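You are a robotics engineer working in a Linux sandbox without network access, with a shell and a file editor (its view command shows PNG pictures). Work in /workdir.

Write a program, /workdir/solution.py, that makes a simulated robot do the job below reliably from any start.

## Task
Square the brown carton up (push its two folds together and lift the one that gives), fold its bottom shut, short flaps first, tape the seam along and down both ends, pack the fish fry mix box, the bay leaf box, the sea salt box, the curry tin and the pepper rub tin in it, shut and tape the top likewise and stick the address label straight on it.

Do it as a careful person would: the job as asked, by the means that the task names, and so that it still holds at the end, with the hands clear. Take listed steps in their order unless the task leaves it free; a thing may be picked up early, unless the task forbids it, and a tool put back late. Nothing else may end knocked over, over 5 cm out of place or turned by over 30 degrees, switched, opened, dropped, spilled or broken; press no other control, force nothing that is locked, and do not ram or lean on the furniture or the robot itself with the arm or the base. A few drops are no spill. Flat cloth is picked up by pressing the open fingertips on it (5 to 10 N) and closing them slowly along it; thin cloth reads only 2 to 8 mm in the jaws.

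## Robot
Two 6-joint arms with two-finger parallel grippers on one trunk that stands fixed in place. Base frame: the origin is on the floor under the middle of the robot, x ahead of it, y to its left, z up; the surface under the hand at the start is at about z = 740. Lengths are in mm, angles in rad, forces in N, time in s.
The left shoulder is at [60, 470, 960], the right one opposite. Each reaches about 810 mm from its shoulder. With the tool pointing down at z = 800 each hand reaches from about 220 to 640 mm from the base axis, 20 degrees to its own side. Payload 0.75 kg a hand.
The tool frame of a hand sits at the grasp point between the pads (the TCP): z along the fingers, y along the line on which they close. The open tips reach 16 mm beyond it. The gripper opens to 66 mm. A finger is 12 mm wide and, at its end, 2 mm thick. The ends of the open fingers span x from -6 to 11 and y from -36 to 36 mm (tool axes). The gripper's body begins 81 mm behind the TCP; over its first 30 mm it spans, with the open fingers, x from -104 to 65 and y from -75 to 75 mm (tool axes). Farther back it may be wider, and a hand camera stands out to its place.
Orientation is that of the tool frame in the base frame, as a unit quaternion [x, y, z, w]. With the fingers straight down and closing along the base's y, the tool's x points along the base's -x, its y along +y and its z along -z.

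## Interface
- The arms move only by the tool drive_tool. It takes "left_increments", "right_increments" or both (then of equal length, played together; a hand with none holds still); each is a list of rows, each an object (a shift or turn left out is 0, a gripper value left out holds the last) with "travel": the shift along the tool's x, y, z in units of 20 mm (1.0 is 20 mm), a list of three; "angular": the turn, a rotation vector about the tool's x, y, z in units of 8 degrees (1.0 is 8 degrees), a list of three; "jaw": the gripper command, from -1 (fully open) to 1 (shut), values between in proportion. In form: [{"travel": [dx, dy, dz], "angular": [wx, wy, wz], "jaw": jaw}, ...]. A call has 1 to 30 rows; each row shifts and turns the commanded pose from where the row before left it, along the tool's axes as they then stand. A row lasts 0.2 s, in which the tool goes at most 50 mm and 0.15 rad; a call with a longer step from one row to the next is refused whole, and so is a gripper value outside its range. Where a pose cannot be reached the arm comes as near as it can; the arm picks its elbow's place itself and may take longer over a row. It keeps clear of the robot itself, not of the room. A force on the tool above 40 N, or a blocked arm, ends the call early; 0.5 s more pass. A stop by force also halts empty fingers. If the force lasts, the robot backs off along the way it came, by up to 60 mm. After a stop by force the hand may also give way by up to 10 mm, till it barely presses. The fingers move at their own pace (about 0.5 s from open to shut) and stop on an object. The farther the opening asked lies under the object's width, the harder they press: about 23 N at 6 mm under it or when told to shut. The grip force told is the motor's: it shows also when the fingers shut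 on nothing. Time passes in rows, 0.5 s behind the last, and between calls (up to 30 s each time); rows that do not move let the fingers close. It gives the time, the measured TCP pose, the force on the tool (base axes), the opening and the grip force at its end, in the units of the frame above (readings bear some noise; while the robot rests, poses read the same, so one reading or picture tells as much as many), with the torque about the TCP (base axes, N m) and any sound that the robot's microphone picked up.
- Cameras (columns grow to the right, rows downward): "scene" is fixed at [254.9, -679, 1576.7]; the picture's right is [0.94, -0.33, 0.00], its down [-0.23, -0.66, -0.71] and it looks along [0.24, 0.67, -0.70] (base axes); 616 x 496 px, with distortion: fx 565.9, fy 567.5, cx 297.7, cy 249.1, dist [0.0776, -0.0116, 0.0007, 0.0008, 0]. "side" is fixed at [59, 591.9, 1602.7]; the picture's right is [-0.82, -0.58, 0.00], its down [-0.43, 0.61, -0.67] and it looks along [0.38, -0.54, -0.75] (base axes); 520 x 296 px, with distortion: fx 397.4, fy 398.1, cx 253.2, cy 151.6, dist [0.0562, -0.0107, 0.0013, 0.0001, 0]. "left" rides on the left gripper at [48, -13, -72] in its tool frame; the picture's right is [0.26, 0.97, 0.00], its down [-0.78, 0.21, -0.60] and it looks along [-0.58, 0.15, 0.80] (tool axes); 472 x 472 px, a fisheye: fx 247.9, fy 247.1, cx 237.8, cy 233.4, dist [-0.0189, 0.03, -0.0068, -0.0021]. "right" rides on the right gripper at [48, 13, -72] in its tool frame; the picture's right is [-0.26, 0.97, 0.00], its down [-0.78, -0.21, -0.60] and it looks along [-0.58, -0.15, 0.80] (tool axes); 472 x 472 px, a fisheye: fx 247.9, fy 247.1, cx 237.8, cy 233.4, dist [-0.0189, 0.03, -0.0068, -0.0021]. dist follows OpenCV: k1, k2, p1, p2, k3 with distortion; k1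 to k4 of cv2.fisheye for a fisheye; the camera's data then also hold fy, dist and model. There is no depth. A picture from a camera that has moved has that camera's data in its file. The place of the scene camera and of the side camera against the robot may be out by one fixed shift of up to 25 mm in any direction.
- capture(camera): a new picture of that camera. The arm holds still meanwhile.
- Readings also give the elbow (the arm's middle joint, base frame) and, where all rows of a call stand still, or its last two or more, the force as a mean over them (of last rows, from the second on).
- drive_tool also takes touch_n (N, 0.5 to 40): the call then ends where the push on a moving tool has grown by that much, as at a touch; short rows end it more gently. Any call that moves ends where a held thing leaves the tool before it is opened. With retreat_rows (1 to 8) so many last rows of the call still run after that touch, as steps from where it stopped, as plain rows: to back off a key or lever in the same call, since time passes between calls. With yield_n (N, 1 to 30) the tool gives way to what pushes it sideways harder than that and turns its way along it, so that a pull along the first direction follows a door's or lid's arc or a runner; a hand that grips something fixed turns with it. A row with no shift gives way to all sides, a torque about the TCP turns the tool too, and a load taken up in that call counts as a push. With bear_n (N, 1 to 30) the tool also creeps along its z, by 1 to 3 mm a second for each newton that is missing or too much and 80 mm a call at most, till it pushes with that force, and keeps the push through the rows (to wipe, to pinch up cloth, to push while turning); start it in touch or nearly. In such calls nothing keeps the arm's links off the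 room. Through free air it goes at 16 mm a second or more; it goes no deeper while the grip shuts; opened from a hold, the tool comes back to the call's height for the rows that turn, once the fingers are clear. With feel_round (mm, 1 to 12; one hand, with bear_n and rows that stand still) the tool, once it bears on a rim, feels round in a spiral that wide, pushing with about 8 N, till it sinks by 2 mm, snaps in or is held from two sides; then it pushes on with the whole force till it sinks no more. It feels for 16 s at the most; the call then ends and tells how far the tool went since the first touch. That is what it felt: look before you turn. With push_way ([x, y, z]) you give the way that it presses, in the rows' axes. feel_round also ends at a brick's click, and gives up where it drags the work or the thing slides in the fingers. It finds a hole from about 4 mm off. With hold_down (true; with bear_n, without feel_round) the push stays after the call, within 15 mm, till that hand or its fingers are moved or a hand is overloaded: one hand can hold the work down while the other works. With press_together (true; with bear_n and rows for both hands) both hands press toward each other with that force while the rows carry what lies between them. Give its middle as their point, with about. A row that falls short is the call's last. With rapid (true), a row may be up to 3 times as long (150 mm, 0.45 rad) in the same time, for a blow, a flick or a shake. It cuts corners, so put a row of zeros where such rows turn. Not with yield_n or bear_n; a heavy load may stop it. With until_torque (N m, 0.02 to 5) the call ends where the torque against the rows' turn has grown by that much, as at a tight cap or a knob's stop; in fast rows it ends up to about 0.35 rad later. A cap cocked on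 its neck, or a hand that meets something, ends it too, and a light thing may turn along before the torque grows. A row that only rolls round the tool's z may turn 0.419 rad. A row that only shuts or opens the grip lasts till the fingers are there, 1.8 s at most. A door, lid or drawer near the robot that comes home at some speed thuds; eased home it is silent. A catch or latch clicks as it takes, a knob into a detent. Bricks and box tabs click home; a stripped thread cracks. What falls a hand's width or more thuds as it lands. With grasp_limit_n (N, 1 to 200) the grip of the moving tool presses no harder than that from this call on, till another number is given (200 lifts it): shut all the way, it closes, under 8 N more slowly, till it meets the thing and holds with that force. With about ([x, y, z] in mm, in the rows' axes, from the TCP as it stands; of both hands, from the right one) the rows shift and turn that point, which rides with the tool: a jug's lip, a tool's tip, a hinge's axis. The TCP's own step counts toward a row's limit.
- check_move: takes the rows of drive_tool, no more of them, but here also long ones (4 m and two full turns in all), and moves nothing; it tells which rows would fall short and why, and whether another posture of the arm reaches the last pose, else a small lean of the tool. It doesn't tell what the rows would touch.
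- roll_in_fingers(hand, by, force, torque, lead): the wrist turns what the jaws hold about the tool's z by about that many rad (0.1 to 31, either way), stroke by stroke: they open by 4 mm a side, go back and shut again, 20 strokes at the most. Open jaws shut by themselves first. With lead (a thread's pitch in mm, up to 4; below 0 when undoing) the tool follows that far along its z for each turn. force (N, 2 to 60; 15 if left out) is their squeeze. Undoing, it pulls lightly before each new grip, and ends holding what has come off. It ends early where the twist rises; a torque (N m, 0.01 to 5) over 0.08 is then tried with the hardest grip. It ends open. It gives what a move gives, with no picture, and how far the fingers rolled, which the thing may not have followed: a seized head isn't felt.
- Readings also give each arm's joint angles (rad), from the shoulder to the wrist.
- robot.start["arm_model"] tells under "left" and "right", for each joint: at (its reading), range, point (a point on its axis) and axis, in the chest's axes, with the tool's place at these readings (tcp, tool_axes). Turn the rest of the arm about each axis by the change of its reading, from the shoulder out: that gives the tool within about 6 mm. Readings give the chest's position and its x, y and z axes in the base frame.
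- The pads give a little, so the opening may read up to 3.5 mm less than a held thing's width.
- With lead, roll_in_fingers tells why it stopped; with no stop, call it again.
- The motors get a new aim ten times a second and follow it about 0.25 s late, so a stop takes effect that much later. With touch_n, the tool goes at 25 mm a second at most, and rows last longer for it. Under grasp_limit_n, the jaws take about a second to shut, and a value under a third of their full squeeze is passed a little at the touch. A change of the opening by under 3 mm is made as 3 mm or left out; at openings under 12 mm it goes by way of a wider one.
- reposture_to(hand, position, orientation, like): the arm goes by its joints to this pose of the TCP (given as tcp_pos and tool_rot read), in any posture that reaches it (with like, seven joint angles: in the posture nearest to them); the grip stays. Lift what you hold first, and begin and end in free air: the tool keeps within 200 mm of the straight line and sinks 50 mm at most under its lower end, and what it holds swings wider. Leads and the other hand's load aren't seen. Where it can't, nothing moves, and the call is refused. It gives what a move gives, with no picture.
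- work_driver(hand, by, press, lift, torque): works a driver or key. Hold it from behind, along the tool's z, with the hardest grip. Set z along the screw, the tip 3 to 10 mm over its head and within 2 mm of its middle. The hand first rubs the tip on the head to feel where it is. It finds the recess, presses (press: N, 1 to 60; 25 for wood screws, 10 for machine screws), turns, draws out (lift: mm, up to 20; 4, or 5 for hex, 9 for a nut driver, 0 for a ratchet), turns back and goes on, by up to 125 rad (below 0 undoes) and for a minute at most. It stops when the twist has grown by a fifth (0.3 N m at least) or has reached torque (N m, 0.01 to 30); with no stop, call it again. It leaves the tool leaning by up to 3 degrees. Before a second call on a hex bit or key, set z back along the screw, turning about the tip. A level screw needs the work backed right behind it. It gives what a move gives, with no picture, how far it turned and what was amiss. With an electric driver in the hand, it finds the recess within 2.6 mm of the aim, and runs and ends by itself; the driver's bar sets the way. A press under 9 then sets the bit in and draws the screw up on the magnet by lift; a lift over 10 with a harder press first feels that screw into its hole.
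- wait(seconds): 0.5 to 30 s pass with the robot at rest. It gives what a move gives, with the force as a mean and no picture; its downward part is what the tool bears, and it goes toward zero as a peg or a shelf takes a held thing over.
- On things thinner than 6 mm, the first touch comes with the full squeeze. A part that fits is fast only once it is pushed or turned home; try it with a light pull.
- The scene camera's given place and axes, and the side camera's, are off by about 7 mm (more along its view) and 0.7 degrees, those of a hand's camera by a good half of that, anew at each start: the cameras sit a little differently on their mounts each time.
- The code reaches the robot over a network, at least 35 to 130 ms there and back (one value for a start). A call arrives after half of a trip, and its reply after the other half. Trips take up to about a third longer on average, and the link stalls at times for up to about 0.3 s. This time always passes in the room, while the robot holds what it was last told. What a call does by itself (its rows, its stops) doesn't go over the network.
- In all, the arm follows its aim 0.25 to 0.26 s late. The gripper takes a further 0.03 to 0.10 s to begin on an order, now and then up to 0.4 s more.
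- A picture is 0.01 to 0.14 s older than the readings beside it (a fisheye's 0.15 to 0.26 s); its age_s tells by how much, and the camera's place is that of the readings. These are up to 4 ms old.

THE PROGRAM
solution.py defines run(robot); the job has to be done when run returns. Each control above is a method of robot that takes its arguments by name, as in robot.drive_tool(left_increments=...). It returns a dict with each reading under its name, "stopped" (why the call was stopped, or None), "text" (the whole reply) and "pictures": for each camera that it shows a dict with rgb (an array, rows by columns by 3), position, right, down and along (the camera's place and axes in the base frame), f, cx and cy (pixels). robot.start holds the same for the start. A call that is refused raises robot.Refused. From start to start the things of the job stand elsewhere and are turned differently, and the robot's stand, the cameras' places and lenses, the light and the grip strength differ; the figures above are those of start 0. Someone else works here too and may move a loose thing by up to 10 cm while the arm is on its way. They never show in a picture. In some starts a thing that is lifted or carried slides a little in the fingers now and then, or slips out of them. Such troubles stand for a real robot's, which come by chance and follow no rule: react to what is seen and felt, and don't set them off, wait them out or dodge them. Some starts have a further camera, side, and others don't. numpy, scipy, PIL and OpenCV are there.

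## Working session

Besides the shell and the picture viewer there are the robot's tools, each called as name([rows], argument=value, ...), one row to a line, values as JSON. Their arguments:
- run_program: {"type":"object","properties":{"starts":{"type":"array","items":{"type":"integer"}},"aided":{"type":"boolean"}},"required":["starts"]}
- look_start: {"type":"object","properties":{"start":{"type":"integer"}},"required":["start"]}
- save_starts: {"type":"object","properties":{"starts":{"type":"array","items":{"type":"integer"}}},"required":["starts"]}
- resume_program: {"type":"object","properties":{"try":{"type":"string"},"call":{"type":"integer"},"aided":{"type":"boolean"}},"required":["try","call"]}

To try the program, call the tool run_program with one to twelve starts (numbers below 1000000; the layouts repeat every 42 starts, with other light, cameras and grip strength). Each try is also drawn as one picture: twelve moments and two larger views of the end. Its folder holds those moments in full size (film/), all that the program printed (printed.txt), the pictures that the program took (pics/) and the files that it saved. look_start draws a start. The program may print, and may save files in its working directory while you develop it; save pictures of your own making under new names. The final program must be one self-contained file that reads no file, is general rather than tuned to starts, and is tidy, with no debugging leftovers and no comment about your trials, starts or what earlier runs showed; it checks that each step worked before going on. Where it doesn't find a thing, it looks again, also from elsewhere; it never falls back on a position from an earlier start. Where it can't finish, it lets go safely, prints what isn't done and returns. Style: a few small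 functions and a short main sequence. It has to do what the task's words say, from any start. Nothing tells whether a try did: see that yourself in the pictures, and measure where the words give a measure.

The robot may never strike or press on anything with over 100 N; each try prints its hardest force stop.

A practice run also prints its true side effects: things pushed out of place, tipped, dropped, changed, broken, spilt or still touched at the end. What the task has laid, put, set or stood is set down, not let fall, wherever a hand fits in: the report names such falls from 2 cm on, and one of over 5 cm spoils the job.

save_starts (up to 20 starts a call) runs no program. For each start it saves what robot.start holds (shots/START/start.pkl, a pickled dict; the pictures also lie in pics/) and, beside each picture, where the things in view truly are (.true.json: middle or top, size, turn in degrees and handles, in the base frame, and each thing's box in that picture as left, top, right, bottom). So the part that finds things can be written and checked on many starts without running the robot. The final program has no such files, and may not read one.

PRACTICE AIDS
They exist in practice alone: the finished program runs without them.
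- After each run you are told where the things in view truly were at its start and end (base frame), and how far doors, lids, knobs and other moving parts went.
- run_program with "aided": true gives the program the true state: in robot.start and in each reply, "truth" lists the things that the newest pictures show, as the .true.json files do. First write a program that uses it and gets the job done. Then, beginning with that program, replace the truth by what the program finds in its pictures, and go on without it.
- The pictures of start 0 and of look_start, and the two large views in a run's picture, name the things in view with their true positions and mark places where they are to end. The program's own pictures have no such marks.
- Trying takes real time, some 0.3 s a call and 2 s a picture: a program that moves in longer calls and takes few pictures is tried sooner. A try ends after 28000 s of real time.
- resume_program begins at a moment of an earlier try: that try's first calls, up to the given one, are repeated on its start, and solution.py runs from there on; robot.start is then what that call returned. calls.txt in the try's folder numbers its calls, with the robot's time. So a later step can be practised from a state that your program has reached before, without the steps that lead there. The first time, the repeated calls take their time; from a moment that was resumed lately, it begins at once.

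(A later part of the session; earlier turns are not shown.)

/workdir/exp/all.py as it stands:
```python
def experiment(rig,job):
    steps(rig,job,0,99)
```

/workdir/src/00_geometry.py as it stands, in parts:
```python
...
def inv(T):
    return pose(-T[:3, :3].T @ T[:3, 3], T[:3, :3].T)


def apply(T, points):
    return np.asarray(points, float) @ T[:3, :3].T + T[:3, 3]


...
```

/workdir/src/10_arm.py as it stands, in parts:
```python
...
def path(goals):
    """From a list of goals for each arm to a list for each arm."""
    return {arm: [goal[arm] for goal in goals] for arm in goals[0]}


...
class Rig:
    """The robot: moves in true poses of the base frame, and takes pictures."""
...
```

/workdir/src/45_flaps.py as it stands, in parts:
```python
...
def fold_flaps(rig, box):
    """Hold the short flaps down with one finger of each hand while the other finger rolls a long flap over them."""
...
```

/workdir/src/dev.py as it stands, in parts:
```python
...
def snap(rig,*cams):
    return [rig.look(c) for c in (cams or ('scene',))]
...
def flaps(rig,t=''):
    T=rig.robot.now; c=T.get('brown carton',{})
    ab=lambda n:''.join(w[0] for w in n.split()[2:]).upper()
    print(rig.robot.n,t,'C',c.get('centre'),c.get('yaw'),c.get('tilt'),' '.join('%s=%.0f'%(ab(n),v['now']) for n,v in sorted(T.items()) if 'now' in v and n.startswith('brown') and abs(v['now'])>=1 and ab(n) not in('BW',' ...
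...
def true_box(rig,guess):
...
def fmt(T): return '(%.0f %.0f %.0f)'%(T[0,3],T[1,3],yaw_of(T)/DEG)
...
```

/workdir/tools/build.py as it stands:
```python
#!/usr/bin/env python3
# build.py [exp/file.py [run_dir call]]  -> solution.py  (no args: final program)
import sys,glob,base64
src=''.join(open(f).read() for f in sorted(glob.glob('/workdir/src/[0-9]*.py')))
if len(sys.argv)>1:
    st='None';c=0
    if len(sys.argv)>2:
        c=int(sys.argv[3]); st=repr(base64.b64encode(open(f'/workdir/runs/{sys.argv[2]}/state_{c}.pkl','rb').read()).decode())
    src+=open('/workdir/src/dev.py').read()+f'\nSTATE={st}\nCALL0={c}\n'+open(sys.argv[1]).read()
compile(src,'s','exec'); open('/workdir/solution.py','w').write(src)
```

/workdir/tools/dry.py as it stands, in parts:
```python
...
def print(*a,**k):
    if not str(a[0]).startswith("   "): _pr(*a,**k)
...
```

```bash
cd /workdir; cat > tools/sum.py <<'E'
#!/usr/bin/env python3
# summary of the newest run (or run number): steps done, odd lines, last lines before a failure
import sys,glob,re,os
a=[x for x in sys.argv[1:] if not x.startswith('-')]; N=int(([x[1:] for x in sys.argv[1:] if x.startswith('-')] or [6])[0])
n=a[0] if a else sorted(os.listdir('/workdir/runs'))[-1][:3]
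for d in sorted(glob.glob('/workdir/runs/%s*'%n)):
    t=''.join(open(f).read() for f in(d+'/out.txt',d+'/printed.txt') if os.path.exists(f)); L=[re.sub(' +',' ',l.replace('np.float64','').replace('.0,',',').replace('.0]',']'))[:230] for l in t.split('\n') if l.strip()]
    print('##',d[14:],' '.join('%s@%s'%m for m in re.findall(r'CHECKPOINT (\d+|end).* call (\d+)',t)))
    k=[i for i,l in enumerate(L) if 'FAILED' in l[:14]]; k=k[0] if k else len(L)
    for i,l in enumerate(L):
        if 'CHECKPOINT' in l or l=='min slack {}': continue
        if (k<len(L) and i>=k-N) or l.startswith((' [','min slack')) and 'heard: snap' not in l or 'None' in l or 'False' in l or 'again' in l or l.startswith('!'): print('  ',l)
E
python3 tools/build.py exp/all.py
```

```text
(no output)
```

run_program(starts=[103,119,110,113], aided=true)

```text
start 103: the program ran to its end; ended at 179 s after 100 calls; force stops 0; side effects: parcel gun was pushed out of place; parcel left bottom is still touched; parcel back bottom is still touched; parcel front bottom is still touched; picture: runs/088_start103/film.png
truly, at the start (base frame, mm): brown carton middle [343.0, 149.0, 742.0], turned -67.0 degrees; fish fry mix box middle [622.0, 418.0, 772.0], turned -88.0 degrees; brown carton inside top [302.0, 131.0, 828.0], turned -67.0 degrees; bay leaf box middle [523.0, 469.0, 767.0], turned -88.0 degrees; sea salt box middle [426.0, 368.0, 769.0], turned -88.0 degrees; curry tin middle [521.0, 364.0, 772.0], turned -91.0 degrees; pepper rub tin middle [428.0, 473.0, 772.0], turned -91.0 degrees; address label middle [651.0, -309.0, 815.0], turned -94.0 degrees; brown carton back bottom flap middle [324.0, -44.0, 752.0], turned to 0.0 degrees (shut 90.0, open 0.0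); brown carton right bottom flap middle [342.0, -75.0, 745.0], turned to -0.0 degrees (shut 90.0, open 0.0); brown carton front bottom flap middle [257.0, 112.0, 742.0], turned to 0.0 degrees (shut 90.0, open 0.0); brown carton back wall middle [411.0, -7.0, 752.0], turned to 178.0 degrees (shut 90.0, open 0.0); brown carton left bottom flap middle [247.0, 146.0, 749.0], turned to 0.0 degrees (shut 90.0, open 0.0); brown carton left wall middle [330.0, 181.0, 749.0], turned to 2.0 degrees (shut 90.0, open 0.0); brown carton back top flap middle [497.0, 30.0, 752.0], turned to 0.0 degrees (shut 90.0, open 0.0); brown carton front top flap middle [430.0, 186.0, 742.0], turned to 0.0 degrees (shut 90.0, open 0.0)
truly, at the end (base frame, mm): brown carton middle [368.0, -136.0, 879.0], turned -74.0 degrees; fish fry mix box middle [622.0, 418.0, 772.0], turned -88.0 degrees; brown carton inside top [451.0, -111.0, 923.0], turned -74.0 degrees; bay leaf box middle [523.0, 469.0, 767.0], turned -88.0 degrees; sea salt box middle [426.0, 368.0, 769.0], turned -88.0 degrees; curry tin middle [521.0, 364.0, 772.0], turned -91.0 degrees; pepper rub tin middle [428.0, 473.0, 772.0], turned -91.0 degrees; address label middle [651.0, -309.0, 815.0], turned -94.0 degrees; brown carton left bottom flap middle [430.0, -32.0, 925.0], turned to 88.3 degrees (shut 90.0, open 0.0); brown carton back bottom flap middle [514.0, -86.0, 968.0], turned to 26.1 degrees (shut 90.0, open 0.0); brown carton left wall middle [418.0, 8.0, 876.0], turned to 92.0 degrees (shut 90.0, open 0.0); brown carton right wall middle [483.0, -227.0, 881.0], turned to 92.0 degrees (shut 90.0, open 0.0); brown carton right bottom flap middle [470.0, -185.0, 935.0], turned to 80.3 degrees (shut 90.0, open 0.0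); brown carton back wall middle [533.0, -83.0, 879.0], turned to 88.0 degrees (shut 90.0, open 0.0); brown carton front bottom flap middle [368.0, -133.0, 973.0], turned to 1.6 degrees (shut 90.0, open 0.0); brown carton front top flap middle [367.0, -138.0, 785.0], turned to -2.0 degrees (shut 90.0, open 0.0)
truly, parts that move: brown carton back bottom flap turns from 90 (shut) to 0 (open) degrees: 0 at the start, -0.8 to 26.1 on the way, 26.1 at the end; brown carton right bottom flap turns from 90 (shut) to 0 (open) degrees: -0 at the start, -0 to 90.9 on the way, 80.3 at the end; brown carton front bottom flap turns from 90 (shut) to 0 (open) degrees: 0 at the start, -1.1 to 50.9 on the way, 1.6 at the end; brown carton back wall turns from 90 (shut) to 0 (open) degrees: 178 at the start, 45.9 to 178 on the way, 88 at the end; brown carton left bottom flap turns from 90 (shut) to 0 (open) degrees: 0 at the start, 0 to 89.2 on the way, 88.3 at the end; brown carton left wall turns from 90 (shut) to 0 (open) degrees: 2 at the start, 2 to 134.1 on the way, 92 at the end; brown carton back top flap turns from 90 (shut) to 0 (open) degrees: 0 at the start, 0 to 0 on the way, -0 at the end; brown carton front top flap turns from 90 (shut) to 0 (open) degrees: 0 at the start, -2 to 0.3 on the way, -2 at the end

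start 119: the program ran to its end; ended at 122 s after 79 calls; force stops 0; side effects: parcel gun was pushed out of place; picture: runs/088_start119/film.png
truly, at the start (base frame, mm): brown carton middle [462.0, -91.0, 742.0], turned -98.0 degrees; fish fry mix box middle [448.0, 285.0, 772.0], turned 79.0 degrees; brown carton inside top [418.0, -85.0, 828.0], turned -98.0 degrees; bay leaf box middle [533.0, 212.0, 767.0], turned 79.0 degrees; sea salt box middle [650.0, 290.0, 769.0], turned 79.0 degrees; curry tin middle [558.0, 314.0, 772.0], turned 76.0 degrees; pepper rub tin middle [625.0, 188.0, 772.0], turned 76.0 degrees; address label middle [756.0, -441.0, 815.0], turned -92.0 degrees; brown carton left bottom flap middle [377.0, -44.0, 749.0], turned to 0.0 degrees (shut 90.0, open 0.0); brown carton front bottom flap middle [369.0, -78.0, 742.0], turned to 0.0 degrees (shut 90.0, open 0.0); brown carton back bottom flap middle [345.0, -246.0, 752.0], turned to 0.0 degrees (shut 90.0, open 0.0); brown carton left wall middle [467.0, -56.0, 749.0], turned to 2.0 degrees (shut 90.0, open 0.0); brown carton right bottom flap middle [344.0, -282.0, 745.0], turned to -0.0 degrees (shut 90.0, open 0.0); brown carton back wall middle [438.0, -259.0, 752.0], turned to 178.0 degrees (shut 90.0, open 0.0); brown carton right wall middle [433.0, -294.0, 745.0], turned to 2.0 degrees (shut 90.0, open 0.0); brown carton left top flap middle [556.0, -69.0, 749.0], turned to 0.0 degrees (shut 90.0, open 0.0)
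truly, at the end (base frame, mm): brown carton middle [467.0, -70.0, 742.0], turned -100.0 degrees; fish fry mix box middle [448.0, 285.0, 772.0], turned 79.0 degrees; brown carton inside top [423.0, -63.0, 828.0], turned -100.0 degrees; bay leaf box middle [533.0, 212.0, 767.0], turned 79.0 degrees; sea salt box middle [650.0, 290.0, 769.0], turned 79.0 degrees; curry tin middle [558.0, 314.0, 772.0], turned 76.0 degrees; pepper rub tin middle [625.0, 188.0, 772.0], turned 76.0 degrees; address label middle [756.0, -441.0, 815.0], turned -92.0 degrees; brown carton left wall middle [473.0, -36.0, 749.0], turned to 2.0 degrees (shut 90.0, open 0.0); brown carton left bottom flap middle [384.0, -21.0, 749.0], turned to 0.0 degrees (shut 90.0, open 0.0); brown carton front bottom flap middle [374.0, -55.0, 742.0], turned to 0.0 degrees (shut 90.0, open 0.0); brown carton back wall middle [438.0, -238.0, 752.0], turned to 178.0 degrees (shut 90.0, open 0.0); brown carton left top flap middle [561.0, -51.0, 749.0], turned to 0.0 degrees (shut 90.0, open 0.0); brown carton front top flap middle [559.0, -86.0, 742.0], turned to 0.0 degrees (shut 90.0, open 0.0); brown carton back bottom flap middle [346.0, -222.0, 752.0], turned to 0.0 degrees (shut 90.0, open 0.0); brown carton back top flap middle [531.0, -254.0, 752.0], turned to 0.0 degrees (shut 90.0, open 0.0)
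truly, parts that move: brown carton left bottom flap turns from 90 (shut) to 0 (open) degrees: 0 at the start, 0 to 0 on the way, 0 at the end; brown carton front bottom flap turns from 90 (shut) to 0 (open) degrees: 0 at the start, 0 to 0 on the way, 0 at the end; brown carton back bottom flap turns from 90 (shut) to 0 (open) degrees: 0 at the start, 0 to 0 on the way, 0 at the end; brown carton left wall turns from 90 (shut) to 0 (open) degrees: 2 at the start, 2 to 2 on the way, 2 at the end; brown carton right bottom flap turns from 90 (shut) to 0 (open) degrees: -0 at the start, -0 to -0 on the way, -0 at the end; brown carton back wall turns from 90 (shut) to 0 (open) degrees: 178 at the start, 178 to 178 on the way, 178 at the end; brown carton right wall turns from 90 (shut) to 0 (open) degrees: 2 at the start, 2 to 2 on the way, 2 at the end; brown carton left top flap turns from 90 (shut) to 0 (open) degrees: 0 at the start, 0 to 0 on the way, 0 at the end

start 110: the program ran to its end; ended at 544 s after 303 calls; force stops 0; side effects: parcel curry is still touched; picture: runs/088_start110/film.png
truly, at the start (base frame, mm): fish fry mix box middle [435.0, 438.0, 772.0], turned -7.0 degrees; brown carton inside top [439.0, 23.0, 828.0], turned -118.0 degrees; bay leaf box middle [369.0, 347.0, 767.0], turned -7.0 degrees; sea salt box middle [455.0, 237.0, 769.0], turned -7.0 degrees; curry tin middle [472.0, 330.0, 772.0], turned -10.0 degrees; pepper rub tin middle [351.0, 254.0, 772.0], turned -10.0 degrees; address label middle [690.0, -450.0, 815.0], turned -96.0 degrees; brown carton back bottom flap middle [315.0, -103.0, 752.0], turned to 0.0 degrees (shut 90.0, open 0.0); brown carton right bottom flap middle [302.0,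 -136.0, 745.0], turned to -0.0 degrees (shut 90.0, open 0.0); seasoning board middle [419.0, 344.0, 746.0], turned -10.0 degrees; brown carton back wall middle [398.0, -147.0, 752.0], turned to 178.0 degrees (shut 90.0, open 0.0); brown carton right wall middle [381.0, -178.0, 745.0], turned to 2.0 degrees (shut 90.0, open 0.0); brown carton left bottom flap middle [416.0, 76.0, 749.0], turned to 0.0 degrees (shut 90.0, open 0.0); brown carton front bottom flap middle [396.0, 47.0, 742.0], turned to 0.0 degrees (shut 90.0, open 0.0); brown carton back top flap middle [480.0, -192.0, 752.0], turned to 0.0 degrees (shut 90.0, open 0.0); brown carton left wall middle [495.0, 33.0, 749.0], turned to 2.0 degrees (shut 90.0, open 0.0)
truly, at the end (base frame, mm): brown carton middle [451.0, -19.0, 792.0], turned -77.0 degrees; fish fry mix box middle [435.0, 438.0, 772.0], turned -6.0 degrees; brown carton inside top [366.0, -38.0, 748.0], turned -77.0 degrees; bay leaf box middle [369.0, 347.0, 767.0], turned -6.0 degrees; sea salt box middle [455.0, 237.0, 769.0], turned -6.0 degrees; curry tin middle [404.0, -1.0, 1007.0], turned -152.0 degrees; pepper rub tin middle [426.0, -92.0, 767.0], turned -117.0 degrees; address label middle [690.0, -450.0, 815.0], turned -96.0 degrees; brown carton front top flap middle [451.0, -19.0, 886.0], turned to 0.1 degrees (shut 90.0, open 0.0); brown carton left top flap middle [339.0, 81.0, 882.0], turned to -0.9 degrees (shut 90.0, open 0.0); brown carton back top flap middle [281.0, -57.0, 886.0], turned to -0.1 degrees (shut 90.0, open 0.0); brown carton right top flap middle [393.0, -157.0, 882.0], turned to -0.0 degrees (shut 90.0, open 0.0); brown carton left wall middle [339.0, 81.0, 792.0], turned to 89.9 degrees (shut 90.0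, open 0.0); brown carton back wall middle [281.0, -57.0, 792.0], turned to 90.1 degrees (shut 90.0, open 0.0); brown carton right wall middle [393.0, -157.0, 792.0], turned to 89.9 degrees (shut 90.0, open 0.0); brown carton front bottom flap middle [409.0, -29.0, 742.0], turned to 90.0 degrees (shut 90.0, open 0.0)
truly, parts that move: brown carton back bottom flap turns from 90 (shut) to 0 (open) degrees: 0 at the start, 0 to 90.3 on the way, 90 at the end; brown carton right bottom flap turns from 90 (shut) to 0 (open) degrees: -0 at the start, -0 to 90 on the way, 89.7 at the end; brown carton back wall turns from 90 (shut) to 0 (open) degrees: 178 at the start, 45 to 178 on the way, 90.1 at the end; brown carton right wall turns from 90 (shut) to 0 (open) degrees: 2 at the start, 2 to 135 on the way, 89.9 at the end; brown carton left bottom flap turns from 90 (shut) to 0 (open) degrees: 0 at the start, 0 to 90.7 on the way, 89.7 at the end; brown carton front bottom flap turns from 90 (shut) to 0 (open) degrees: 0 at the start, 0 to 90.3 on the way, 90 at the end; brown carton back top flap turns from 90 (shut) to 0 (open) degrees: 0 at the start, -0.1 to 0.4 on the way, -0.1 at the end; brown carton left wall turns from 90 (shut) to 0 (open) degrees: 2 at the start, 2 to 135 on the way, 89.9 at the end

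start 113: the program ran to its end; ended at 557 s after 315 calls; force stops 0; side effects: parcel bay leaves is still touched; picture: runs/088_start113/film.png
truly, at the start (base frame, mm): brown carton middle [409.0, -17.0, 742.0], turned -92.0 degrees; fish fry mix box middle [386.0, 238.0, 772.0], turned 113.0 degrees; brown carton inside top [364.0, -16.0, 828.0], turned -92.0 degrees; bay leaf box middle [497.0, 226.0, 767.0], turned 113.0 degrees; sea salt box middle [551.0, 356.0, 769.0], turned 113.0 degrees; curry tin middle [461.0, 325.0, 772.0], turned 110.0 degrees; pepper rub tin middle [587.0, 257.0, 772.0], turned 110.0 degrees; address label middle [653.0, -472.0, 815.0], turned -76.0 degrees; brown carton back bottom flap middle [310.0, -184.0, 752.0], turned to 0.0 degrees (shut 90.0, open 0.0); brown carton back wall middle [404.0, -187.0, 752.0], turned to 178.0 degrees (shut 90.0, open 0.0); brown carton front bottom flap middle [315.0, -14.0, 742.0], turned to 0.0 degrees (shut 90.0, open 0.0); brown carton right bottom flap middle [313.0, -219.0, 745.0], turned to -0.0 degrees (shut 90.0, open 0.0); brown carton left bottom flap middle [320.0, 21.0, 749.0], turned to 0.0 degrees (shut 90.0, open 0.0); brown carton right wall middle [403.0, -222.0, 745.0], turned to 2.0 degrees (shut 90.0, open 0.0); brown carton left wall middle [410.0, 18.0, 749.0], turned to 2.0 degrees (shut 90.0, open 0.0); seasoning board middle [475.0, 271.0, 746.0], turned 110.0 degrees
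truly, at the end (base frame, mm): brown carton middle [443.0, -13.0, 792.0], turned -75.0 degrees; fish fry mix box middle [386.0, 238.0, 772.0], turned 113.0 degrees; brown carton inside top [360.0, -35.0, 748.0], turned -75.0 degrees; bay leaf box middle [375.0, 61.0, 999.0], turned -80.0 degrees; sea salt box middle [551.0, 356.0, 769.0], turned 113.0 degrees; curry tin middle [417.0, -29.0, 764.0], turned -36.0 degrees; pepper rub tin middle [418.0, -98.0, 767.0], turned 94.0 degrees; address label middle [653.0, -472.0, 815.0], turned -76.0 degrees; brown carton left top flap middle [329.0, 82.0, 882.0], turned to -0.3 degrees (shut 90.0, open 0.0); brown carton front top flap middle [443.0, -13.0, 886.0], turned to 0.3 degrees (shut 90.0, open 0.0); brown carton back top flap middle [276.0, -59.0, 886.0], turned to 0.1 degrees (shut 90.0, open 0.0); brown carton right top flap middle [391.0, -154.0, 882.0], turned to -0.7 degrees (shut 90.0, open 0.0); brown carton left wall middle [329.0, 82.0, 792.0], turned to 89.3 degrees (shut 90.0, open 0.0); brown carton back wall middle [276.0, -59.0, 792.0], turned to 90.7 degrees (shut 90.0, open 0.0); brown carton left bottom flap middle [340.0, 40.0, 745.0], turned to 89.8 degrees (shut 90.0, open 0.0); brown carton right wall middle [391.0, -154.0, 792.0], turned to 89.3 degrees (shut 90.0, open 0.0)
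truly, parts that move: brown carton back bottom flap turns from 90 (shut) to 0 (open) degrees: 0 at the start, -2.1 to 90.3 on the way, 90.1 at the end; brown carton back wall turns from 90 (shut) to 0 (open) degrees: 178 at the start, 45 to 178 on the way, 90.7 at the end; brown carton front bottom flap turns from 90 (shut) to 0 (open) degrees: 0 at the start, -0.9 to 90.3 on the way, 90.1 at the end; brown carton right bottom flap turns from 90 (shut) to 0 (open) degrees: -0 at the start, -0 to 90.5 on the way, 89.8 at the end; brown carton left bottom flap turns from 90 (shut) to 0 (open) degrees: 0 at the start, -2.3 to 90.7 on the way, 89.8 at the end; brown carton right wall turns from 90 (shut) to 0 (open) degrees: 2 at the start, 2 to 135 on the way, 89.3 at the end; brown carton left wall turns from 90 (shut) to 0 (open) degrees: 2 at the start, 2 to 135 on the way, 89.3 at the end; brown carton back top flap turns from 90 (shut) to 0 (open) degrees: 0 at the start, -0.4 to 0.1 on the way, 0.1 at the end
```

```bash
cd /workdir; python3 tools/sum.py
```

```text
## 088_start103 0@47 1@57 2@92 end@100
   50 tape gun (424 -268 13)->(424 -268 13) q[1.03, 1.02, 1.03] err [3 1 0]
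   85 box (407 -100 95)->(405 -108 94) q[0.61, 0.6, 0.62] err [-1 -6 0] C [318.9, -108.7, 876] -86.0 90 LW=91
   92 box (405 -108 94)->(406 -110 92) q[0.51, 0.51, 0.52] err [-3 1 -2] C [321.9, -114.7, 876] -86.0 90 LBF=41 LW=88 RBF=36
    [100] STOPPED stopped in row 11 (left hand): the arm was blocked (hand on something outsi
   100 FAILED C [361.9, -138.7, 879] -74.0 90 BBF=26 FBF=2 FTF=-2 LBF=88 LW=92 RBF=80
    line 1472, in experiment
    line 1461, in steps
    line 1297, in fold_shut
    line 879, in fold_flaps
    line 872, in go
    line 263, in move
    line 1364, in _p
    line 250, in play
   <run_path>.Failed: stopped in row 11 (left hand): the arm was blocked (hand on something outside); the commanded pose is now the measured one
## 088_start110 0@47 1@60 2@97 3@122 4@197 5@220 end@303
   258 curry tin (398 440 0)->False q[0.38, 0.38, 0.34]
   287 box (367 -28 103)->(367 -27 103) q[0.73, 0.72, 0.72] err [1 6 0] C [451, -14.5, 792] -77.0 90 FBF=90 LW=90
    packed [('curr', [22, -42, 213], -75, 27), ('pepp', [-72, -44, -26], -40, 0)]
   289 held curry tin moved [0 0 0] [-2 0 0] [0.72]
   297 box (367 -28 103)->(366 -28 103) q[0.71, 0.72, 0.71] err [0 6 1] C [451, -14.5, 792] -77.0 90 FBF=90 LW=90
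    packed [('curr', [21, -42, 213], -75, 26), ('pepp', [-72, -44, -26], -40, 0)]
   299 held curry tin moved [ 0 0 -1] [-2 0 1] [0.69]
   303 FAILED C [451, -14.5, 792] -77.0 90 FBF=90 LW=90
    line 1472, in experiment
    line 1461, in steps
    line 1281, in pack
    line 1271, in set_in
   <run_path>.Failed: the curry tin does not go into the box
## 088_start113 0@47 1@60 2@95 3@120 4@188 5@211 end@315
   297 box (368 -41 104)->(366 -34 104) q[0.79, 0.78, 0.81] err [ 1 4 -1] C [448.3, -15.4, 792] -75.0 90 LBF=90 LW=89
    packed [('bay ', [85, -37, 204], -4, 27), ('curr', [-11, -55, -28], 40, 0), ('pepp', [-78, -40, -26], -10, 0)]
   299 held bay leaf box moved [-1 -1 -7] [3 5 0] [1.24]
   308 box (368 -41 104)->(366 -34 104) q[0.77, 0.77, 0.79] err [1 5 0] C [448.3, -15.4, 792] -75.0 90 LBF=90 LW=89
    packed [('bay ', [85, -36, 206], -4, 27), ('curr', [-12, -55, -28], 40, 0), ('pepp', [-79, -40, -26], -10, 0)]
   310 held bay leaf box moved [-1 -1 -7] [3 5 0] [1.19]
   315 FAILED C [448.3, -15.4, 792] -75.0 90 LBF=90 LW=89
    line 1472, in experiment
    line 1461, in steps
    line 1281, in pack
    line 1271, in set_in
   <run_path>.Failed: the bay leaf box does not go into the box
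## 088_start119 0@46 1@59 end@79
   offset [-4.5 -6.2 0. ] yaw -0.8 first guess off [-9.8 28.6]
   46 tape gun (475 -497 0)->(502 -473 6) q[0.76, 0.82, 0.83] err [-3 -2 -1]
   49 tape gun (502 -473 6)->(503 -473 6) q[1.04, 1.08, 1.07] err [-1 -2 -1]
   79 FAILED C [462.5, -76.2, 742] -100.0 0 LW=2
    line 1472, in experiment
    line 1461, in steps
    line 812, in square_up
   <run_path>.Failed: the carton does not open
```

```bash
cd /workdir; cat tools/calls.py; python3 tools/calls.py 088_start110 272 292; python3 tools/calls.py 088_start113 286 304; sed -n '/^2[2-9][0-9] /p' runs/088_start110/out.txt | cut -c1-200 | head -30
```

```text
import pickle,sys,numpy as np
np.set_printoptions(precision=0,suppress=True,linewidth=200)
d=sys.argv[1]; a,b=int(sys.argv[2]),int(sys.argv[3])
for n,name,r in pickle.load(open(f'/workdir/runs/{d}/log.pkl','rb')):
    if a<=n<=b and name!='capture':
        T={t['name']:t for t in r.get('truth',[])}; c=T.get('brown carton',{}); ab=lambda n:''.join(w[0] for w in n.split()[2:]).upper()
        f=lambda k:' '.join('%.0f'%v for v in np.atleast_1d(r[k]))
        print(n,'%.0f'%r['time_s'],'L',f('left_tcp_pos'),'F',f('left_contact_force'),'| R',f('right_tcp_pos'),'F',f('right_contact_force'),'|',c.get('centre',''),c.get('yaw',''),c.get('tilt',''),' '.join('%s=%.0f'%(ab(n),v['now']) for n,v in sorted(T.items()) if 'now' in v and n.startswith('brown') and abs(v['now'])>=1 and ab(n) not in('BW','RW')),r.get('heard') or '')
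272 506 L 379 241 1028 F 6 -5 2 | R 296 -209 1046 F -2 -3 -1 | [451.0, -19.0, 792.0] -77.0 90 LW=90 
273 507 L 379 241 1028 F 5 -5 1 | R 296 -209 1046 F -2 -2 -0 | [451.0, -19.0, 792.0] -77.0 90 LW=90 
275 510 L 391 5 1037 F -5 9 -3 | R 297 -208 1047 F -2 -2 -0 | [451.0, -19.0, 792.0] -77.0 90 LBF=90 LW=90 
277 512 L 393 -26 957 F -6 12 -3 | R 297 -208 1047 F -3 -1 -1 | [451.0, -19.0, 792.0] -77.0 90 FBF=90 LW=90 
278 513 L 394 -30 949 F -6 12 -2 | R 297 -208 1047 F -2 -1 -0 | [451.0, -19.0, 792.0] -77.0 90 FBF=90 LW=90 
279 514 L 393 -33 950 F 2 -2 3 | R 297 -208 1047 F -2 -1 -0 | [451.0, -19.0, 792.0] -77.0 90 FBF=90 LW=90 
280 515 L 391 -31 941 F 6 -10 0 | R 297 -208 1047 F -2 -1 0 | [451.0, -19.0, 792.0] -77.0 90 FBF=90 LW=90 
281 516 L 390 -29 940 F -0 -1 -3 | R 297 -208 1047 F -2 -1 -1 | [451.0, -19.0, 792.0] -77.0 90 FBF=90 LW=90 
282 517 L 396 -34 921 F -6 13 -2 | R 297 -208 1047 F -2 -1 -1 | [451.0, -19.0, 792.0] -77.0 90 FBF=90 LW=90 
283 518 L 400 -37 892 F -0 -0 2 | R 297 -208 1047 F -2 -2 -1 | [451.0, -19.0, 792.0] -77.0 90 FBF=90 LW=90 
284 521 L 393 -1 1028 F 6 -12 1 | R 297 -208 1047 F -2 -2 0 | [451.0, -19.0, 792.0] -77.0 90 FBF=90 LW=90 
285 522 L 392 -1 1027 F 8 -13 2 | R 297 -208 1047 F -2 -1 -1 | [451.0, -19.0, 792.0] -77.0 90 FBF=90 LW=90 
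286 523 L 392 -1 1028 F 6 -12 1 | R 297 -208 1047 F -2 -1 -0 | [451.0, -19.0, 792.0] -77.0 90 FBF=90 LW=90 
288 526 L 393 -1 1028 F 5 -10 0 | R 297 -208 1047 F -2 -0 1 | [451.0, -19.0, 792.0] -77.0 90 FBF=90 LW=90 
290 528 L 392 -27 958 F -7 13 -2 | R 297 -208 1047 F -1 -1 1 | [451.0, -19.0, 792.0] -77.0 90 FBF=90 LW=90 
291 529 L 393 -30 949 F -6 12 -2 | R 297 -208 1047 F -2 -0 -1 | [451.0, -19.0, 792.0] -77.0 90 FBF=90 LW=90 
292 529 L 392 -31 947 F -7 12 -2 | R 297 -208 1047 F -1 -1 -0 | [451.0, -19.0, 792.0] -77.0 90 FBF=90 LW=90 
286 520 L 377 252 1019 F 6 -4 0 | R 294 -212 1045 F 1 1 1 | [443.0, -13.0, 792.0] -75.0 90 LW=89 
288 524 L 383 53 1022 F -6 9 -4 | R 294 -212 1044 F 0 0 0 | [443.0, -13.0, 792.0] -75.0 90 LBF=90 LW=89 
290 525 L 385 25 949 F -6 13 -3 | R 294 -212 1044 F -1 -0 0 | [443.0, -13.0, 792.0] -75.0 90 FBF=90 LBF=90 LW=89 
291 526 L 387 26 941 F -5 14 -2 | R 294 -212 1044 F -1 0 0 | [443.0, -13.0, 792.0] -75.0 90 FBF=90 LBF=90 LW=89 
292 528 L 391 18 911 F -2 2 2 | R 294 -212 1044 F -1 0 1 | [443.0, -13.0, 792.0] -75.0 90 FBF=90 LBF=90 LW=89 
293 529 L 395 15 879 F -0 -0 2 | R 294 -212 1044 F -0 0 0 | [443.0, -13.0, 792.0] -75.0 90 FBF=90 LBF=90 LW=89 
294 531 L 382 47 1014 F 6 -12 3 | R 294 -212 1044 F -0 1 0 | [443.0, -13.0, 792.0] -75.0 90 LBF=90 LW=89 
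295 532 L 382 47 1013 F 6 -13 2 | R 294 -212 1044 F 0 -0 0 | [443.0, -13.0, 792.0] -75.0 90 LBF=90 LW=89 
296 533 L 382 47 1013 F 6 -12 2 | R 294 -212 1044 F -0 0 -0 | [443.0, -13.0, 792.0] -75.0 90 LBF=90 LW=89 
298 536 L 382 48 1014 F 6 -11 1 | R 294 -212 1044 F -1 0 0 | [443.0, -13.0, 792.0] -75.0 90 LBF=90 LW=89 
300 538 L 384 24 948 F -5 14 -1 | R 294 -213 1044 F 0 0 -0 | [443.0, -13.0, 792.0] -75.0 90 FBF=90 LBF=90 LW=89 
301 539 L 386 24 943 F -6 14 -3 | R 294 -213 1044 F 0 1 -1 | [443.0, -13.0, 792.0] -75.0 90 FBF=90 LBF=90 LW=89 
302 540 L 390 16 911 F 0 -1 3 | R 294 -213 1044 F 0 1 -0 | [443.0, -13.0, 792.0] -75.0 90 FBF=90 LBF=90 LW=89 
303 541 L 393 14 876 F -0 1 2 | R 294 -213 1044 F 0 0 0 | [443.0, -13.0, 792.0] -75.0 90 FBF=90 LBF=90 LW=89 
304 542 L 390 16 852 F 1 -2 3 | R 294 -213 1044 F -1 0 -0 | [443.0, -13.0, 792.0] -75.0 90 BBF=90 FBF=90 LBF=90 LW=89 
220 box (360 -38 106)->(367 -29 103) q[0.52, 0.54, 0.55] err [1 5 0] C [451.0, -14.5, 792.0] -77.0 90 LBF=90 LW=90
229 pepper rub tin (350 257 0)->(350 257 0) q[0.83, 0.79, 0.79] err [-1 -1  0]
240 box (367 -29 103)->(366 -28 103) q[0.7, 0.71, 0.72] err [0 6 1] C [451.0, -14.5, 792.0] -77.0 90 LW=90
242 held pepper rub tin moved [ 1 -2  1] [ 0  0 -1] [0.87]
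255 box (367 -29 103)->(367 -28 103) q[0.58, 0.57, 0.55] err [1 5 0] C [451.0, -14.5, 792.0] -77.0 90 LW=90 RBF=90
258 curry tin (398 440 0)->False q[0.38, 0.38, 0.34]
261 curry tin (398 440 0)->(469 334 -1) q[0.6, 0.7, 1.1] err [-3  0  0]
264 curry tin (469 334 -1)->(470 332 7) q[0.76, 0.77, 0.81] err [-2 -2  0]
274 box (367 -28 103)->(366 -28 103) q[0.72, 0.78, 0.74] err [0 6 1] C [451.0, -14.5, 792.0] -77.0 90 LW=90
276 held curry tin moved [-1  0 -1] [-2  1  2] [0.75]
287 box (367 -28 103)->(367 -27 103) q[0.73, 0.72, 0.72] err [1 6 0] C [451.0, -14.5, 792.0] -77.0 90 FBF=90 LW=90
289 held curry tin moved [0 0 0] [-2  0  0] [0.72]
297 box (367 -28 103)->(366 -28 103) q[0.71, 0.72, 0.71] err [0 6 1] C [451.0, -14.5, 792.0] -77.0 90 FBF=90 LW=90
299 held curry tin moved [ 0  0 -1] [-2  0  1] [0.69]
```

```bash
cd /workdir; head -20 runs/086_start71/out.txt | cut -c1-200; python3 tools/calls.py 086_start71 226 240 | cut -c1-60; python3 tools/calls.py 087_start71 249 258 | cut -c1-60;  python3 tools/calls.py 087_start71 278 287 | cut -c1-60; python3 tools/calls.py 087_start71 308 317 | cut -c1-60; python3 tools/calls.py 088_start103 92 100
```

```text
220 pepper rub tin (597 253 0)->(597 250 4) q[1.09, 1.08, 1.1] err [ 6 -4  0]
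229 box (365 -38 105)->(366 -33 104) q[0.7, 0.7, 0.71] err [ 1  5 -1] C [449.2, -16.4, 792.0] -75.0 90 LW=90 RBF=90
   packed []
231 held pepper rub tin moved [-2 -2 -1] [ 0  1 -1] [0.88]
   set [-31.1  25.7 -41.4] [ 4.3 -7.6 -0.8]
== CHECKPOINT pepper rub tin call 242 t 423.1
245 curry tin (470 323 0)->(470 321 11) q[0.93, 0.94, 0.9] err [ 4 -2  0]
254 box (366 -33 104)->(359 -35 105) q[0.7, 0.68, 0.7] err [ 1  5 -1] C [442.2, -16.4, 792.0] -74.0 90 LW=90 RBF=90
   packed [('pepp', [-77, -45, -26], 84, 0)]
256 held curry tin moved [1 0 4] [-3  0  2] [0.72]
   set [-0.3 -1.4  4.2] [-1.5  0.7  2. ]
== CHECKPOINT curry tin call 264 t 454.9
267 bay leaf box (508 223 113)->(505 223 112) q[1.3, 1.31, 1.29] err [ 4  0 -1]
276 box (359 -35 105)->(359 -36 105) q[0.69, 0.7, 0.73] err [ 0  4 -1] C [442.2, -16.4, 792.0] -74.0 90 LBF=90 LW=90
   packed [('curr', [-7, -48, -30], 47, 0), ('pepp', [-76, -45, -26], 84, 0)]
278 held bay leaf box moved [-1 -1 -5] [3 3 0] [1.23]
   set [-2.8 -0.8  2.6] [-1.5  1.9  4.5]
== CHECKPOINT bay leaf box call 289 t 495.6
292 fish fry mix box (397 237 112)->(394 238 112) q[0.85, 0.82, 0.83] err [ 4  2 -1]
301 box (359 -36 105)->(359 -36 105) q[0.75, 0.78, 0.77] err [ 1  5 -1] C [441.2, -17.4, 792.0] -74.0 90 FBF=90 LBF=90 LTF=-7 LW=90
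226 403 L 566 257 893 F 10 -6 -4 | R 281 -226 1004 F 1 1 -0 
227 404 L 565 258 893 F 9 -6 -4 | R 288 -211 1044 F 3 5 3 | 
228 405 L 565 258 893 F 8 -5 -3 | R 288 -211 1044 F 3 5 2 | 
230 410 L 410 -44 999 F -6 9 -2 | R 288 -211 1043 F 3 4 2 | 
232 412 L 419 -70 917 F -6 12 -2 | R 288 -211 1043 F 3 3 0 |
233 413 L 419 -73 918 F -5 10 -0 | R 288 -212 1043 F 2 4 1 |
234 415 L 427 -77 843 F -2 5 5 | R 288 -212 1043 F 2 2 2 | [
235 415 L 426 -79 844 F 1 1 8 | R 288 -212 1043 F 0 2 0 | [4
236 416 L 426 -79 844 F 2 0 12 | R 288 -212 1043 F -0 2 0 | 
237 417 L 424 -78 843 F -1 4 14 | R 288 -212 1043 F 2 1 0 | 
238 418 L 424 -80 843 F 2 0 18 | R 288 -212 1043 F 0 1 0 | [
239 419 L 425 -81 843 F 4 -8 -1 | R 288 -212 1043 F -1 -0 -1
240 420 L 424 -81 842 F 5 -8 -0 | R 288 -212 1043 F -0 0 -1 
250 434 L 415 -79 934 F -6 13 -2 | R 292 -210 1044 F 3 4 1 |
251 435 L 416 -83 937 F -6 13 -3 | R 292 -210 1043 F 2 3 2 |
252 436 L 418 -86 912 F -6 12 -1 | R 292 -210 1043 F 2 3 1 |
253 437 L 423 -88 885 F -0 -2 2 | R 292 -210 1043 F 2 2 2 | 
254 438 L 421 -86 858 F 1 -1 2 | R 292 -210 1043 F 2 2 1 | [
255 439 L 420 -87 833 F 1 -2 3 | R 292 -210 1043 F 2 3 1 | [
256 442 L 425 -86 786 F -1 2 0 | R 292 -210 1043 F -2 -0 -1 
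257 444 L 425 -85 786 F 0 -2 -1 | R 292 -210 1043 F -2 -1 -2
258 447 L 410 -59 1004 F 6 -12 1 | R 292 -210 1044 F -1 -0 -
279 479 L 399 -18 944 F -5 14 -3 | R 294 -212 1044 F 1 2 -0 
280 480 L 401 -23 943 F -2 6 -0 | R 294 -212 1044 F 0 2 0 | 
281 481 L 403 -26 905 F -8 14 -1 | R 294 -212 1044 F 0 2 0 |
282 483 L 407 -28 876 F 1 -1 1 | R 294 -212 1044 F 2 2 0 | [
283 484 L 403 -27 850 F 1 -0 2 | R 294 -212 1044 F -0 1 0 | 
284 485 L 403 -28 824 F -0 2 2 | R 294 -212 1044 F 0 2 -0 | 
285 487 L 408 -27 789 F -3 4 2 | R 294 -212 1044 F 0 2 -0 | 
286 488 L 409 -26 789 F -1 2 2 | R 294 -212 1044 F 1 2 -0 | 
287 492 L 398 3 1012 F 6 -12 2 | R 294 -212 1044 F 0 2 -1 | 
309 527 L 386 31 946 F -6 12 -2 | R 294 -213 1045 F -0 0 0 |
310 528 L 388 28 943 F -3 8 -1 | R 294 -213 1045 F 0 0 -0 | 
311 529 L 392 22 908 F 0 -0 3 | R 294 -213 1045 F 0 -0 0 | [
312 530 L 394 22 874 F -0 -1 3 | R 294 -213 1045 F 1 0 1 | [
313 531 L 390 23 846 F 1 -2 4 | R 294 -213 1045 F -0 -0 0 | 
314 532 L 390 23 821 F 0 -0 2 | R 294 -213 1045 F 0 -0 1 | [
315 534 L 394 22 791 F -2 2 4 | R 294 -213 1045 F -1 -0 1 | 
316 535 L 395 24 787 F -5 5 2 | R 294 -213 1045 F 1 1 1 | [4
317 539 L 384 51 1012 F 6 -12 2 | R 294 -213 1045 F 0 0 0 | 
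93 164 L 484 80 1030 F 0 1 3 | R 346 -298 1040 F 1 0 2 | [328.0, -112.0, 876.0] -86.0 90 LBF=41 LW=88 RBF=36 
94 167 L 494 -4 940 F -6 9 23 | R 351 -209 942 F 0 -3 14 | [332.0, -113.0, 876.0] -86.0 90 FBF=-1 LBF=89 LW=88 RBF=88 
95 168 L 493 -4 940 F -8 12 24 | R 362 -205 955 F 2 0 13 | [331.0, -113.0, 876.0] -86.0 90 FBF=8 LBF=89 LW=88 RBF=86 
96 171 L 494 -4 940 F -6 8 22 | R 379 -200 954 F -4 0 13 | [334.0, -113.0, 876.0] -86.0 90 FBF=50 LBF=89 LW=88 RBF=91 
97 172 L 490 -8 940 F -4 6 22 | R 369 -218 958 F -2 5 -3 | [326.0, -123.0, 876.0] -88.0 90 FBF=51 LBF=89 LW=92 RBF=89 
98 175 L 492 -9 940 F -2 2 19 | R 381 -248 914 F -3 -3 14 | [363.0, -143.0, 876.0] -73.0 90 FBF=22 LBF=89 LW=88 RBF=78 
99 177 L 489 -12 952 F 9 -5 21 | R 382 -247 913 F -1 -2 12 | [367.0, -142.0, 876.0] -74.0 90 BBF=12 FBF=13 LBF=86 LW=90 RBF=79 
100 180 L 493 8 954 F -4 1 0 | R 374 -244 908 F -1 1 -0 | [368.0, -136.0, 879.0] -74.0 90 BBF=26 FBF=2 FTF=-2 LBF=88 LW=92 RBF=80 
```

```bash
cd /workdir; python3 tools/calls.py 088_start119 59 79; cat runs/088_start119/out.txt | cut -c1-200 | head; ls runs/088_start119/pics | tail -5; ls runs/088_start103/film; python3 tools/calls.py 088_start110 97 110
```

```text
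59 92 L 308 154 1042 F 1 -1 -2 | R 433 -494 960 F -0 1 -4 |     
60 98 L 377 4 977 F -5 8 -1 | R 383 -353 994 F 7 0 0 |    LW=2 
61 100 L 377 4 977 F -5 8 -1 | R 382 -353 994 F 4 -1 0 |    LW=2 
64 104 L 468 15 869 F -12 12 -0 | R 418 -361 884 F -6 -2 0 | [462.0, -91.0, 742.0] -98.0 0 LW=2 
65 106 L 469 14 775 F 1 -1 2 | R 424 -360 788 F 2 -0 3 | [462.0, -91.0, 742.0] -98.0 0 LW=2 
66 106 L 468 11 775 F 4 -7 -1 | R 422 -362 783 F -1 0 2 | [462.0, -91.0, 742.0] -98.0 0 LW=2 
67 107 L 466 12 774 F 7 -8 -3 | R 421 -362 783 F 1 -0 2 | [462.0, -91.0, 742.0] -98.0 0 LW=2 
68 108 L 466 12 777 F 7 -9 -4 | R 421 -362 783 F -0 -1 3 | [462.0, -91.0, 742.0] -98.0 0 LW=2 
69 109 L 467 11 780 F -0 -1 -4 | R 421 -362 783 F -1 0 2 | [462.0, -91.0, 742.0] -98.0 0 LW=2 
70 110 L 468 10 781 F -2 2 1 | R 422 -362 783 F 2 0 0 | [462.0, -91.0, 742.0] -98.0 0 LW=2 
71 112 L 468 10 781 F -2 2 0 | R 423 -363 765 F -1 -0 4 | [462.0, -91.0, 742.0] -98.0 0 LW=2 
72 113 L 469 9 770 F -10 10 4 | R 419 -358 768 F 1 -1 -4 | [462.0, -91.0, 742.0] -98.0 0 LW=2 
73 114 L 469 7 765 F -10 11 3 | R 420 -357 773 F 2 -1 -6 | [462.0, -91.0, 742.0] -98.0 0 LW=2 
74 115 L 469 5 765 F 0 0 0 | R 421 -355 774 F 0 -1 -4 | [462.0, -91.0, 742.0] -98.0 0 LW=2 
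75 116 L 466 4 765 F 3 -4 -0 | R 422 -355 774 F -2 -1 -3 | [462.0, -91.0, 742.0] -98.0 0 LW=2 
76 117 L 466 6 765 F -5 4 1 | R 422 -355 774 F -3 0 -2 | [462.0, -91.0, 742.0] -98.0 0 LW=2 
77 119 L 434 -41 781 F -11 12 3 | R 418 -331 776 F -4 -2 -1 | [467.0, -71.0, 742.0] -100.0 0 LW=2 
78 120 L 429 -41 772 F 10 -13 -3 | R 415 -328 795 F -0 -1 -6 | [467.0, -70.0, 742.0] -100.0 0 LW=2 
79 122 L 433 -25 780 F 11 -12 -5 | R 418 -330 821 F 7 2 -5 | [467.0, -70.0, 742.0] -100.0 0 LW=2 
offset [-4.5 -6.2  0. ] yaw -0.8 first guess off [-9.8 28.6]
46 tape gun (475 -497 0)->(502 -473 6) q[0.76, 0.82, 0.83] err [-3 -2 -1]
== CHECKPOINT 0 looking round call 46 t 69.2
49 tape gun (502 -473 6)->(503 -473 6) q[1.04, 1.08, 1.07] err [-1 -2 -1]
== CHECKPOINT 1 making room call 59 t 92.3
79 FAILED C [462.5, -76.2, 742.0] -100.0 0 LW=2
   line 1472, in experiment
   line 1461, in steps
   line 812, in square_up
<run_path>.Failed: the carton does not open
059_right.png
076_left.json
076_left.png
077_right.json
077_right.png
00_0s.png
01_16s.png
02_38s.png
03_57s.png
04_64s.png
05_76s.png
06_90s.png
07_103s.png
08_120s.png
09_143s.png
10_163s.png
11_179s.png
98 174 L 478 102 1049 F 1 -0 2 | R 356 -280 1039 F 1 0 2 | [327.0, -105.0, 876.0] -86.0 90 LBF=37 LW=89 RBF=39 
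99 177 L 489 15 948 F -7 9 21 | R 362 -191 948 F -4 -4 20 | [333.0, -104.0, 876.0] -86.0 90 LBF=90 LTF=-1 LW=89 RBF=90 
100 179 L 489 15 948 F -7 10 20 | R 374 -186 962 F 4 -4 22 | [332.0, -105.0, 876.0] -86.0 90 FBF=15 LBF=90 LTF=-1 LW=89 RBF=86 
101 182 L 490 15 948 F -7 8 19 | R 395 -183 961 F -2 1 21 | [332.0, -104.0, 876.0] -86.0 90 FBF=58 LBF=90 LTF=-1 LW=90 RBF=90 
102 183 L 488 13 948 F -4 6 19 | R 382 -198 962 F -2 3 4 | [329.0, -110.0, 876.0] -87.0 90 FBF=55 LBF=90 LTF=-1 LW=92 RBF=90 
103 186 L 490 13 948 F -2 4 18 | R 396 -226 919 F -2 -4 22 | [331.0, -110.0, 876.0] -87.0 90 FBF=90 LBF=90 LW=92 RBF=90 
104 188 L 483 7 960 F 2 0 19 | R 398 -227 919 F 0 -0 19 | [335.0, -110.0, 876.0] -87.0 90 BBF=10 FBF=90 LBF=90 LW=92 RBF=90 
105 191 L 454 5 960 F 5 -3 20 | R 397 -226 919 F 1 -2 18 | [333.0, -110.0, 876.0] -87.0 90 BBF=58 FBF=90 LBF=91 LW=92 RBF=90 
106 192 L 448 25 962 F -0 -0 -0 | R 396 -225 919 F -1 -5 21 | [331.0, -109.0, 876.0] -87.0 90 BBF=59 FBF=90 LBF=90 LW=92 RBF=90 
107 195 L 448 52 921 F -1 5 17 | R 397 -226 919 F 1 0 18 | [333.0, -109.0, 876.0] -87.0 90 BBF=90 FBF=90 LBF=90 LTF=-1 LW=92 RBF=90 
108 199 L 450 98 1068 F -1 -0 -5 | R 380 -277 1065 F -1 0 -5 | [324.0, -115.0, 876.0] -83.0 90 BBF=46 FBF=52 LBF=89 LW=92 RBF=89 
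109 206 L 346 87 1127 F 2 0 -4 | R 346 -269 1121 F -1 1 -5 | [324.0, -115.0, 876.0] -83.0 90 BBF=46 FBF=52 LBF=89 LW=92 RBF=89 
110 206 L 343 86 1129 F 2 -3 -2 | R 345 -269 1123 F 0 -0 -4 | [324.0, -115.0, 876.0] -83.0 90 BBF=46 FBF=52 LBF=89 LW=92 RBF=89 
```

```bash
cd /workdir; cat > exp/fl12.py <<'E'
def experiment(rig,job):
    box=job.box; _m=Rig.move
    def m(s,ways,*a,**k):
        ways={arm:(w if isinstance(w,list) else [w]) for arm,w in ways.items()}
        for i in range(len(next(iter(ways.values())))):
            _m(s,{arm:w[i] for arm,w in ways.items()},*a,**k); B=true_box(rig,box); o=''
            for arm in ways:
                T=inv(B)@arm.pose; o+=' %s A%s B%s F%s'%(arm.name[0],apply(T,(4,arm.opening/2+1,16)).round().astype(int),apply(T,(4,-arm.opening/2,16)).round().astype(int),(B[:3,:3].T@arm.force).round().astype(int))
            flaps(rig,o+' box'+fmt(B))
            if 7<=len(N)<=15: snap(rig,'scene')
            N.append(1)
    N=[]; Rig.move=m
    fold_flaps(rig,box)
E
python3 tools/build.py exp/fl12.py 088_start103 92
```

```text
(no output)
```

resume_program(try="088_start103", call=92, aided=true)

```text
start 103: the program ran to its end; ended at 186 s after 30 calls; force stops 0; side effects: parcel gun was pushed out of place; parcel left bottom is still touched; parcel back bottom is still touched; parcel front bottom is still touched; picture: runs/089_start103/film.png
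truly, at the start (base frame, mm): brown carton middle [343.0, 149.0, 742.0], turned -67.0 degrees; fish fry mix box middle [622.0, 418.0, 772.0], turned -88.0 degrees; brown carton inside top [302.0, 131.0, 828.0], turned -67.0 degrees; bay leaf box middle [523.0, 469.0, 767.0], turned -88.0 degrees; sea salt box middle [426.0, 368.0, 769.0], turned -88.0 degrees; curry tin middle [521.0, 364.0, 772.0], turned -91.0 degrees; pepper rub tin middle [428.0, 473.0, 772.0], turned -91.0 degrees; address label middle [651.0, -309.0, 815.0], turned -94.0 degrees; brown carton back bottom flap middle [324.0, -44.0, 752.0], turned to 0.0 degrees (shut 90.0, open 0.0); brown carton right bottom flap middle [342.0, -75.0, 745.0], turned to -0.0 degrees (shut 90.0, open 0.0); brown carton front bottom flap middle [257.0, 112.0, 742.0], turned to 0.0 degrees (shut 90.0, open 0.0); brown carton back wall middle [411.0, -7.0, 752.0], turned to 178.0 degrees (shut 90.0, open 0.0); brown carton left bottom flap middle [247.0, 146.0, 749.0], turned to 0.0 degrees (shut 90.0, open 0.0); brown carton left wall middle [330.0, 181.0, 749.0], turned to 2.0 degrees (shut 90.0, open 0.0); brown carton back top flap middle [497.0, 30.0, 752.0], turned to 0.0 degrees (shut 90.0, open 0.0); brown carton front top flap middle [430.0, 186.0, 742.0], turned to 0.0 degrees (shut 90.0, open 0.0)
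truly, at the end (base frame, mm): brown carton middle [369.0, -139.0, 878.0], turned -74.0 degrees; fish fry mix box middle [622.0, 418.0, 772.0], turned -88.0 degrees; brown carton inside top [452.0, -114.0, 923.0], turned -74.0 degrees; bay leaf box middle [523.0, 469.0, 767.0], turned -88.0 degrees; sea salt box middle [426.0, 368.0, 769.0], turned -88.0 degrees; curry tin middle [521.0, 364.0, 772.0], turned -91.0 degrees; pepper rub tin middle [428.0, 473.0, 772.0], turned -91.0 degrees; address label middle [651.0, -309.0, 815.0], turned -94.0 degrees; brown carton left bottom flap middle [431.0, -35.0, 924.0], turned to 89.2 degrees (shut 90.0, open 0.0); brown carton back bottom flap middle [513.0, -90.0, 967.0], turned to 29.8 degrees (shut 90.0, open 0.0); brown carton left wall middle [418.0, 5.0, 876.0], turned to 92.0 degrees (shut 90.0, open 0.0); brown carton right bottom flap middle [472.0, -188.0, 933.0], turned to 81.4 degrees (shut 90.0, open 0.0); brown carton right wall middle [485.0, -229.0, 881.0], turned to 92.0 degrees (shut 90.0, open 0.0); brown carton front bottom flap middle [369.0, -137.0, 972.0], turned to 1.3 degrees (shut 90.0, open 0.0); brown carton back wall middle [534.0, -85.0, 878.0], turned to 88.0 degrees (shut 90.0, open 0.0); brown carton front top flap middle [368.0, -141.0, 785.0], turned to -2.3 degrees (shut 90.0, open 0.0)
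truly, parts that move: brown carton back bottom flap turns from 90 (shut) to 0 (open) degrees: 0 at the start, -1.5 to 29.8 on the way, 29.8 at the end; brown carton right bottom flap turns from 90 (shut) to 0 (open) degrees: -0 at the start, -0 to 90.8 on the way, 81.4 at the end; brown carton front bottom flap turns from 90 (shut) to 0 (open) degrees: 0 at the start, -1.7 to 51.7 on the way, 1.3 at the end; brown carton back wall turns from 90 (shut) to 0 (open) degrees: 178 at the start, 45.9 to 178 on the way, 88 at the end; brown carton left bottom flap turns from 90 (shut) to 0 (open) degrees: 0 at the start, 0 to 89.3 on the way, 89.2 at the end; brown carton left wall turns from 90 (shut) to 0 (open) degrees: 2 at the start, 2 to 134.1 on the way, 92 at the end; brown carton back top flap turns from 90 (shut) to 0 (open) degrees: 0 at the start, 0 to 0.1 on the way, 0.1 at the end; brown carton front top flap turns from 90 (shut) to 0 (open) degrees: 0 at the start, -2.3 to 1.7 on the way, -2.3 at the end
```

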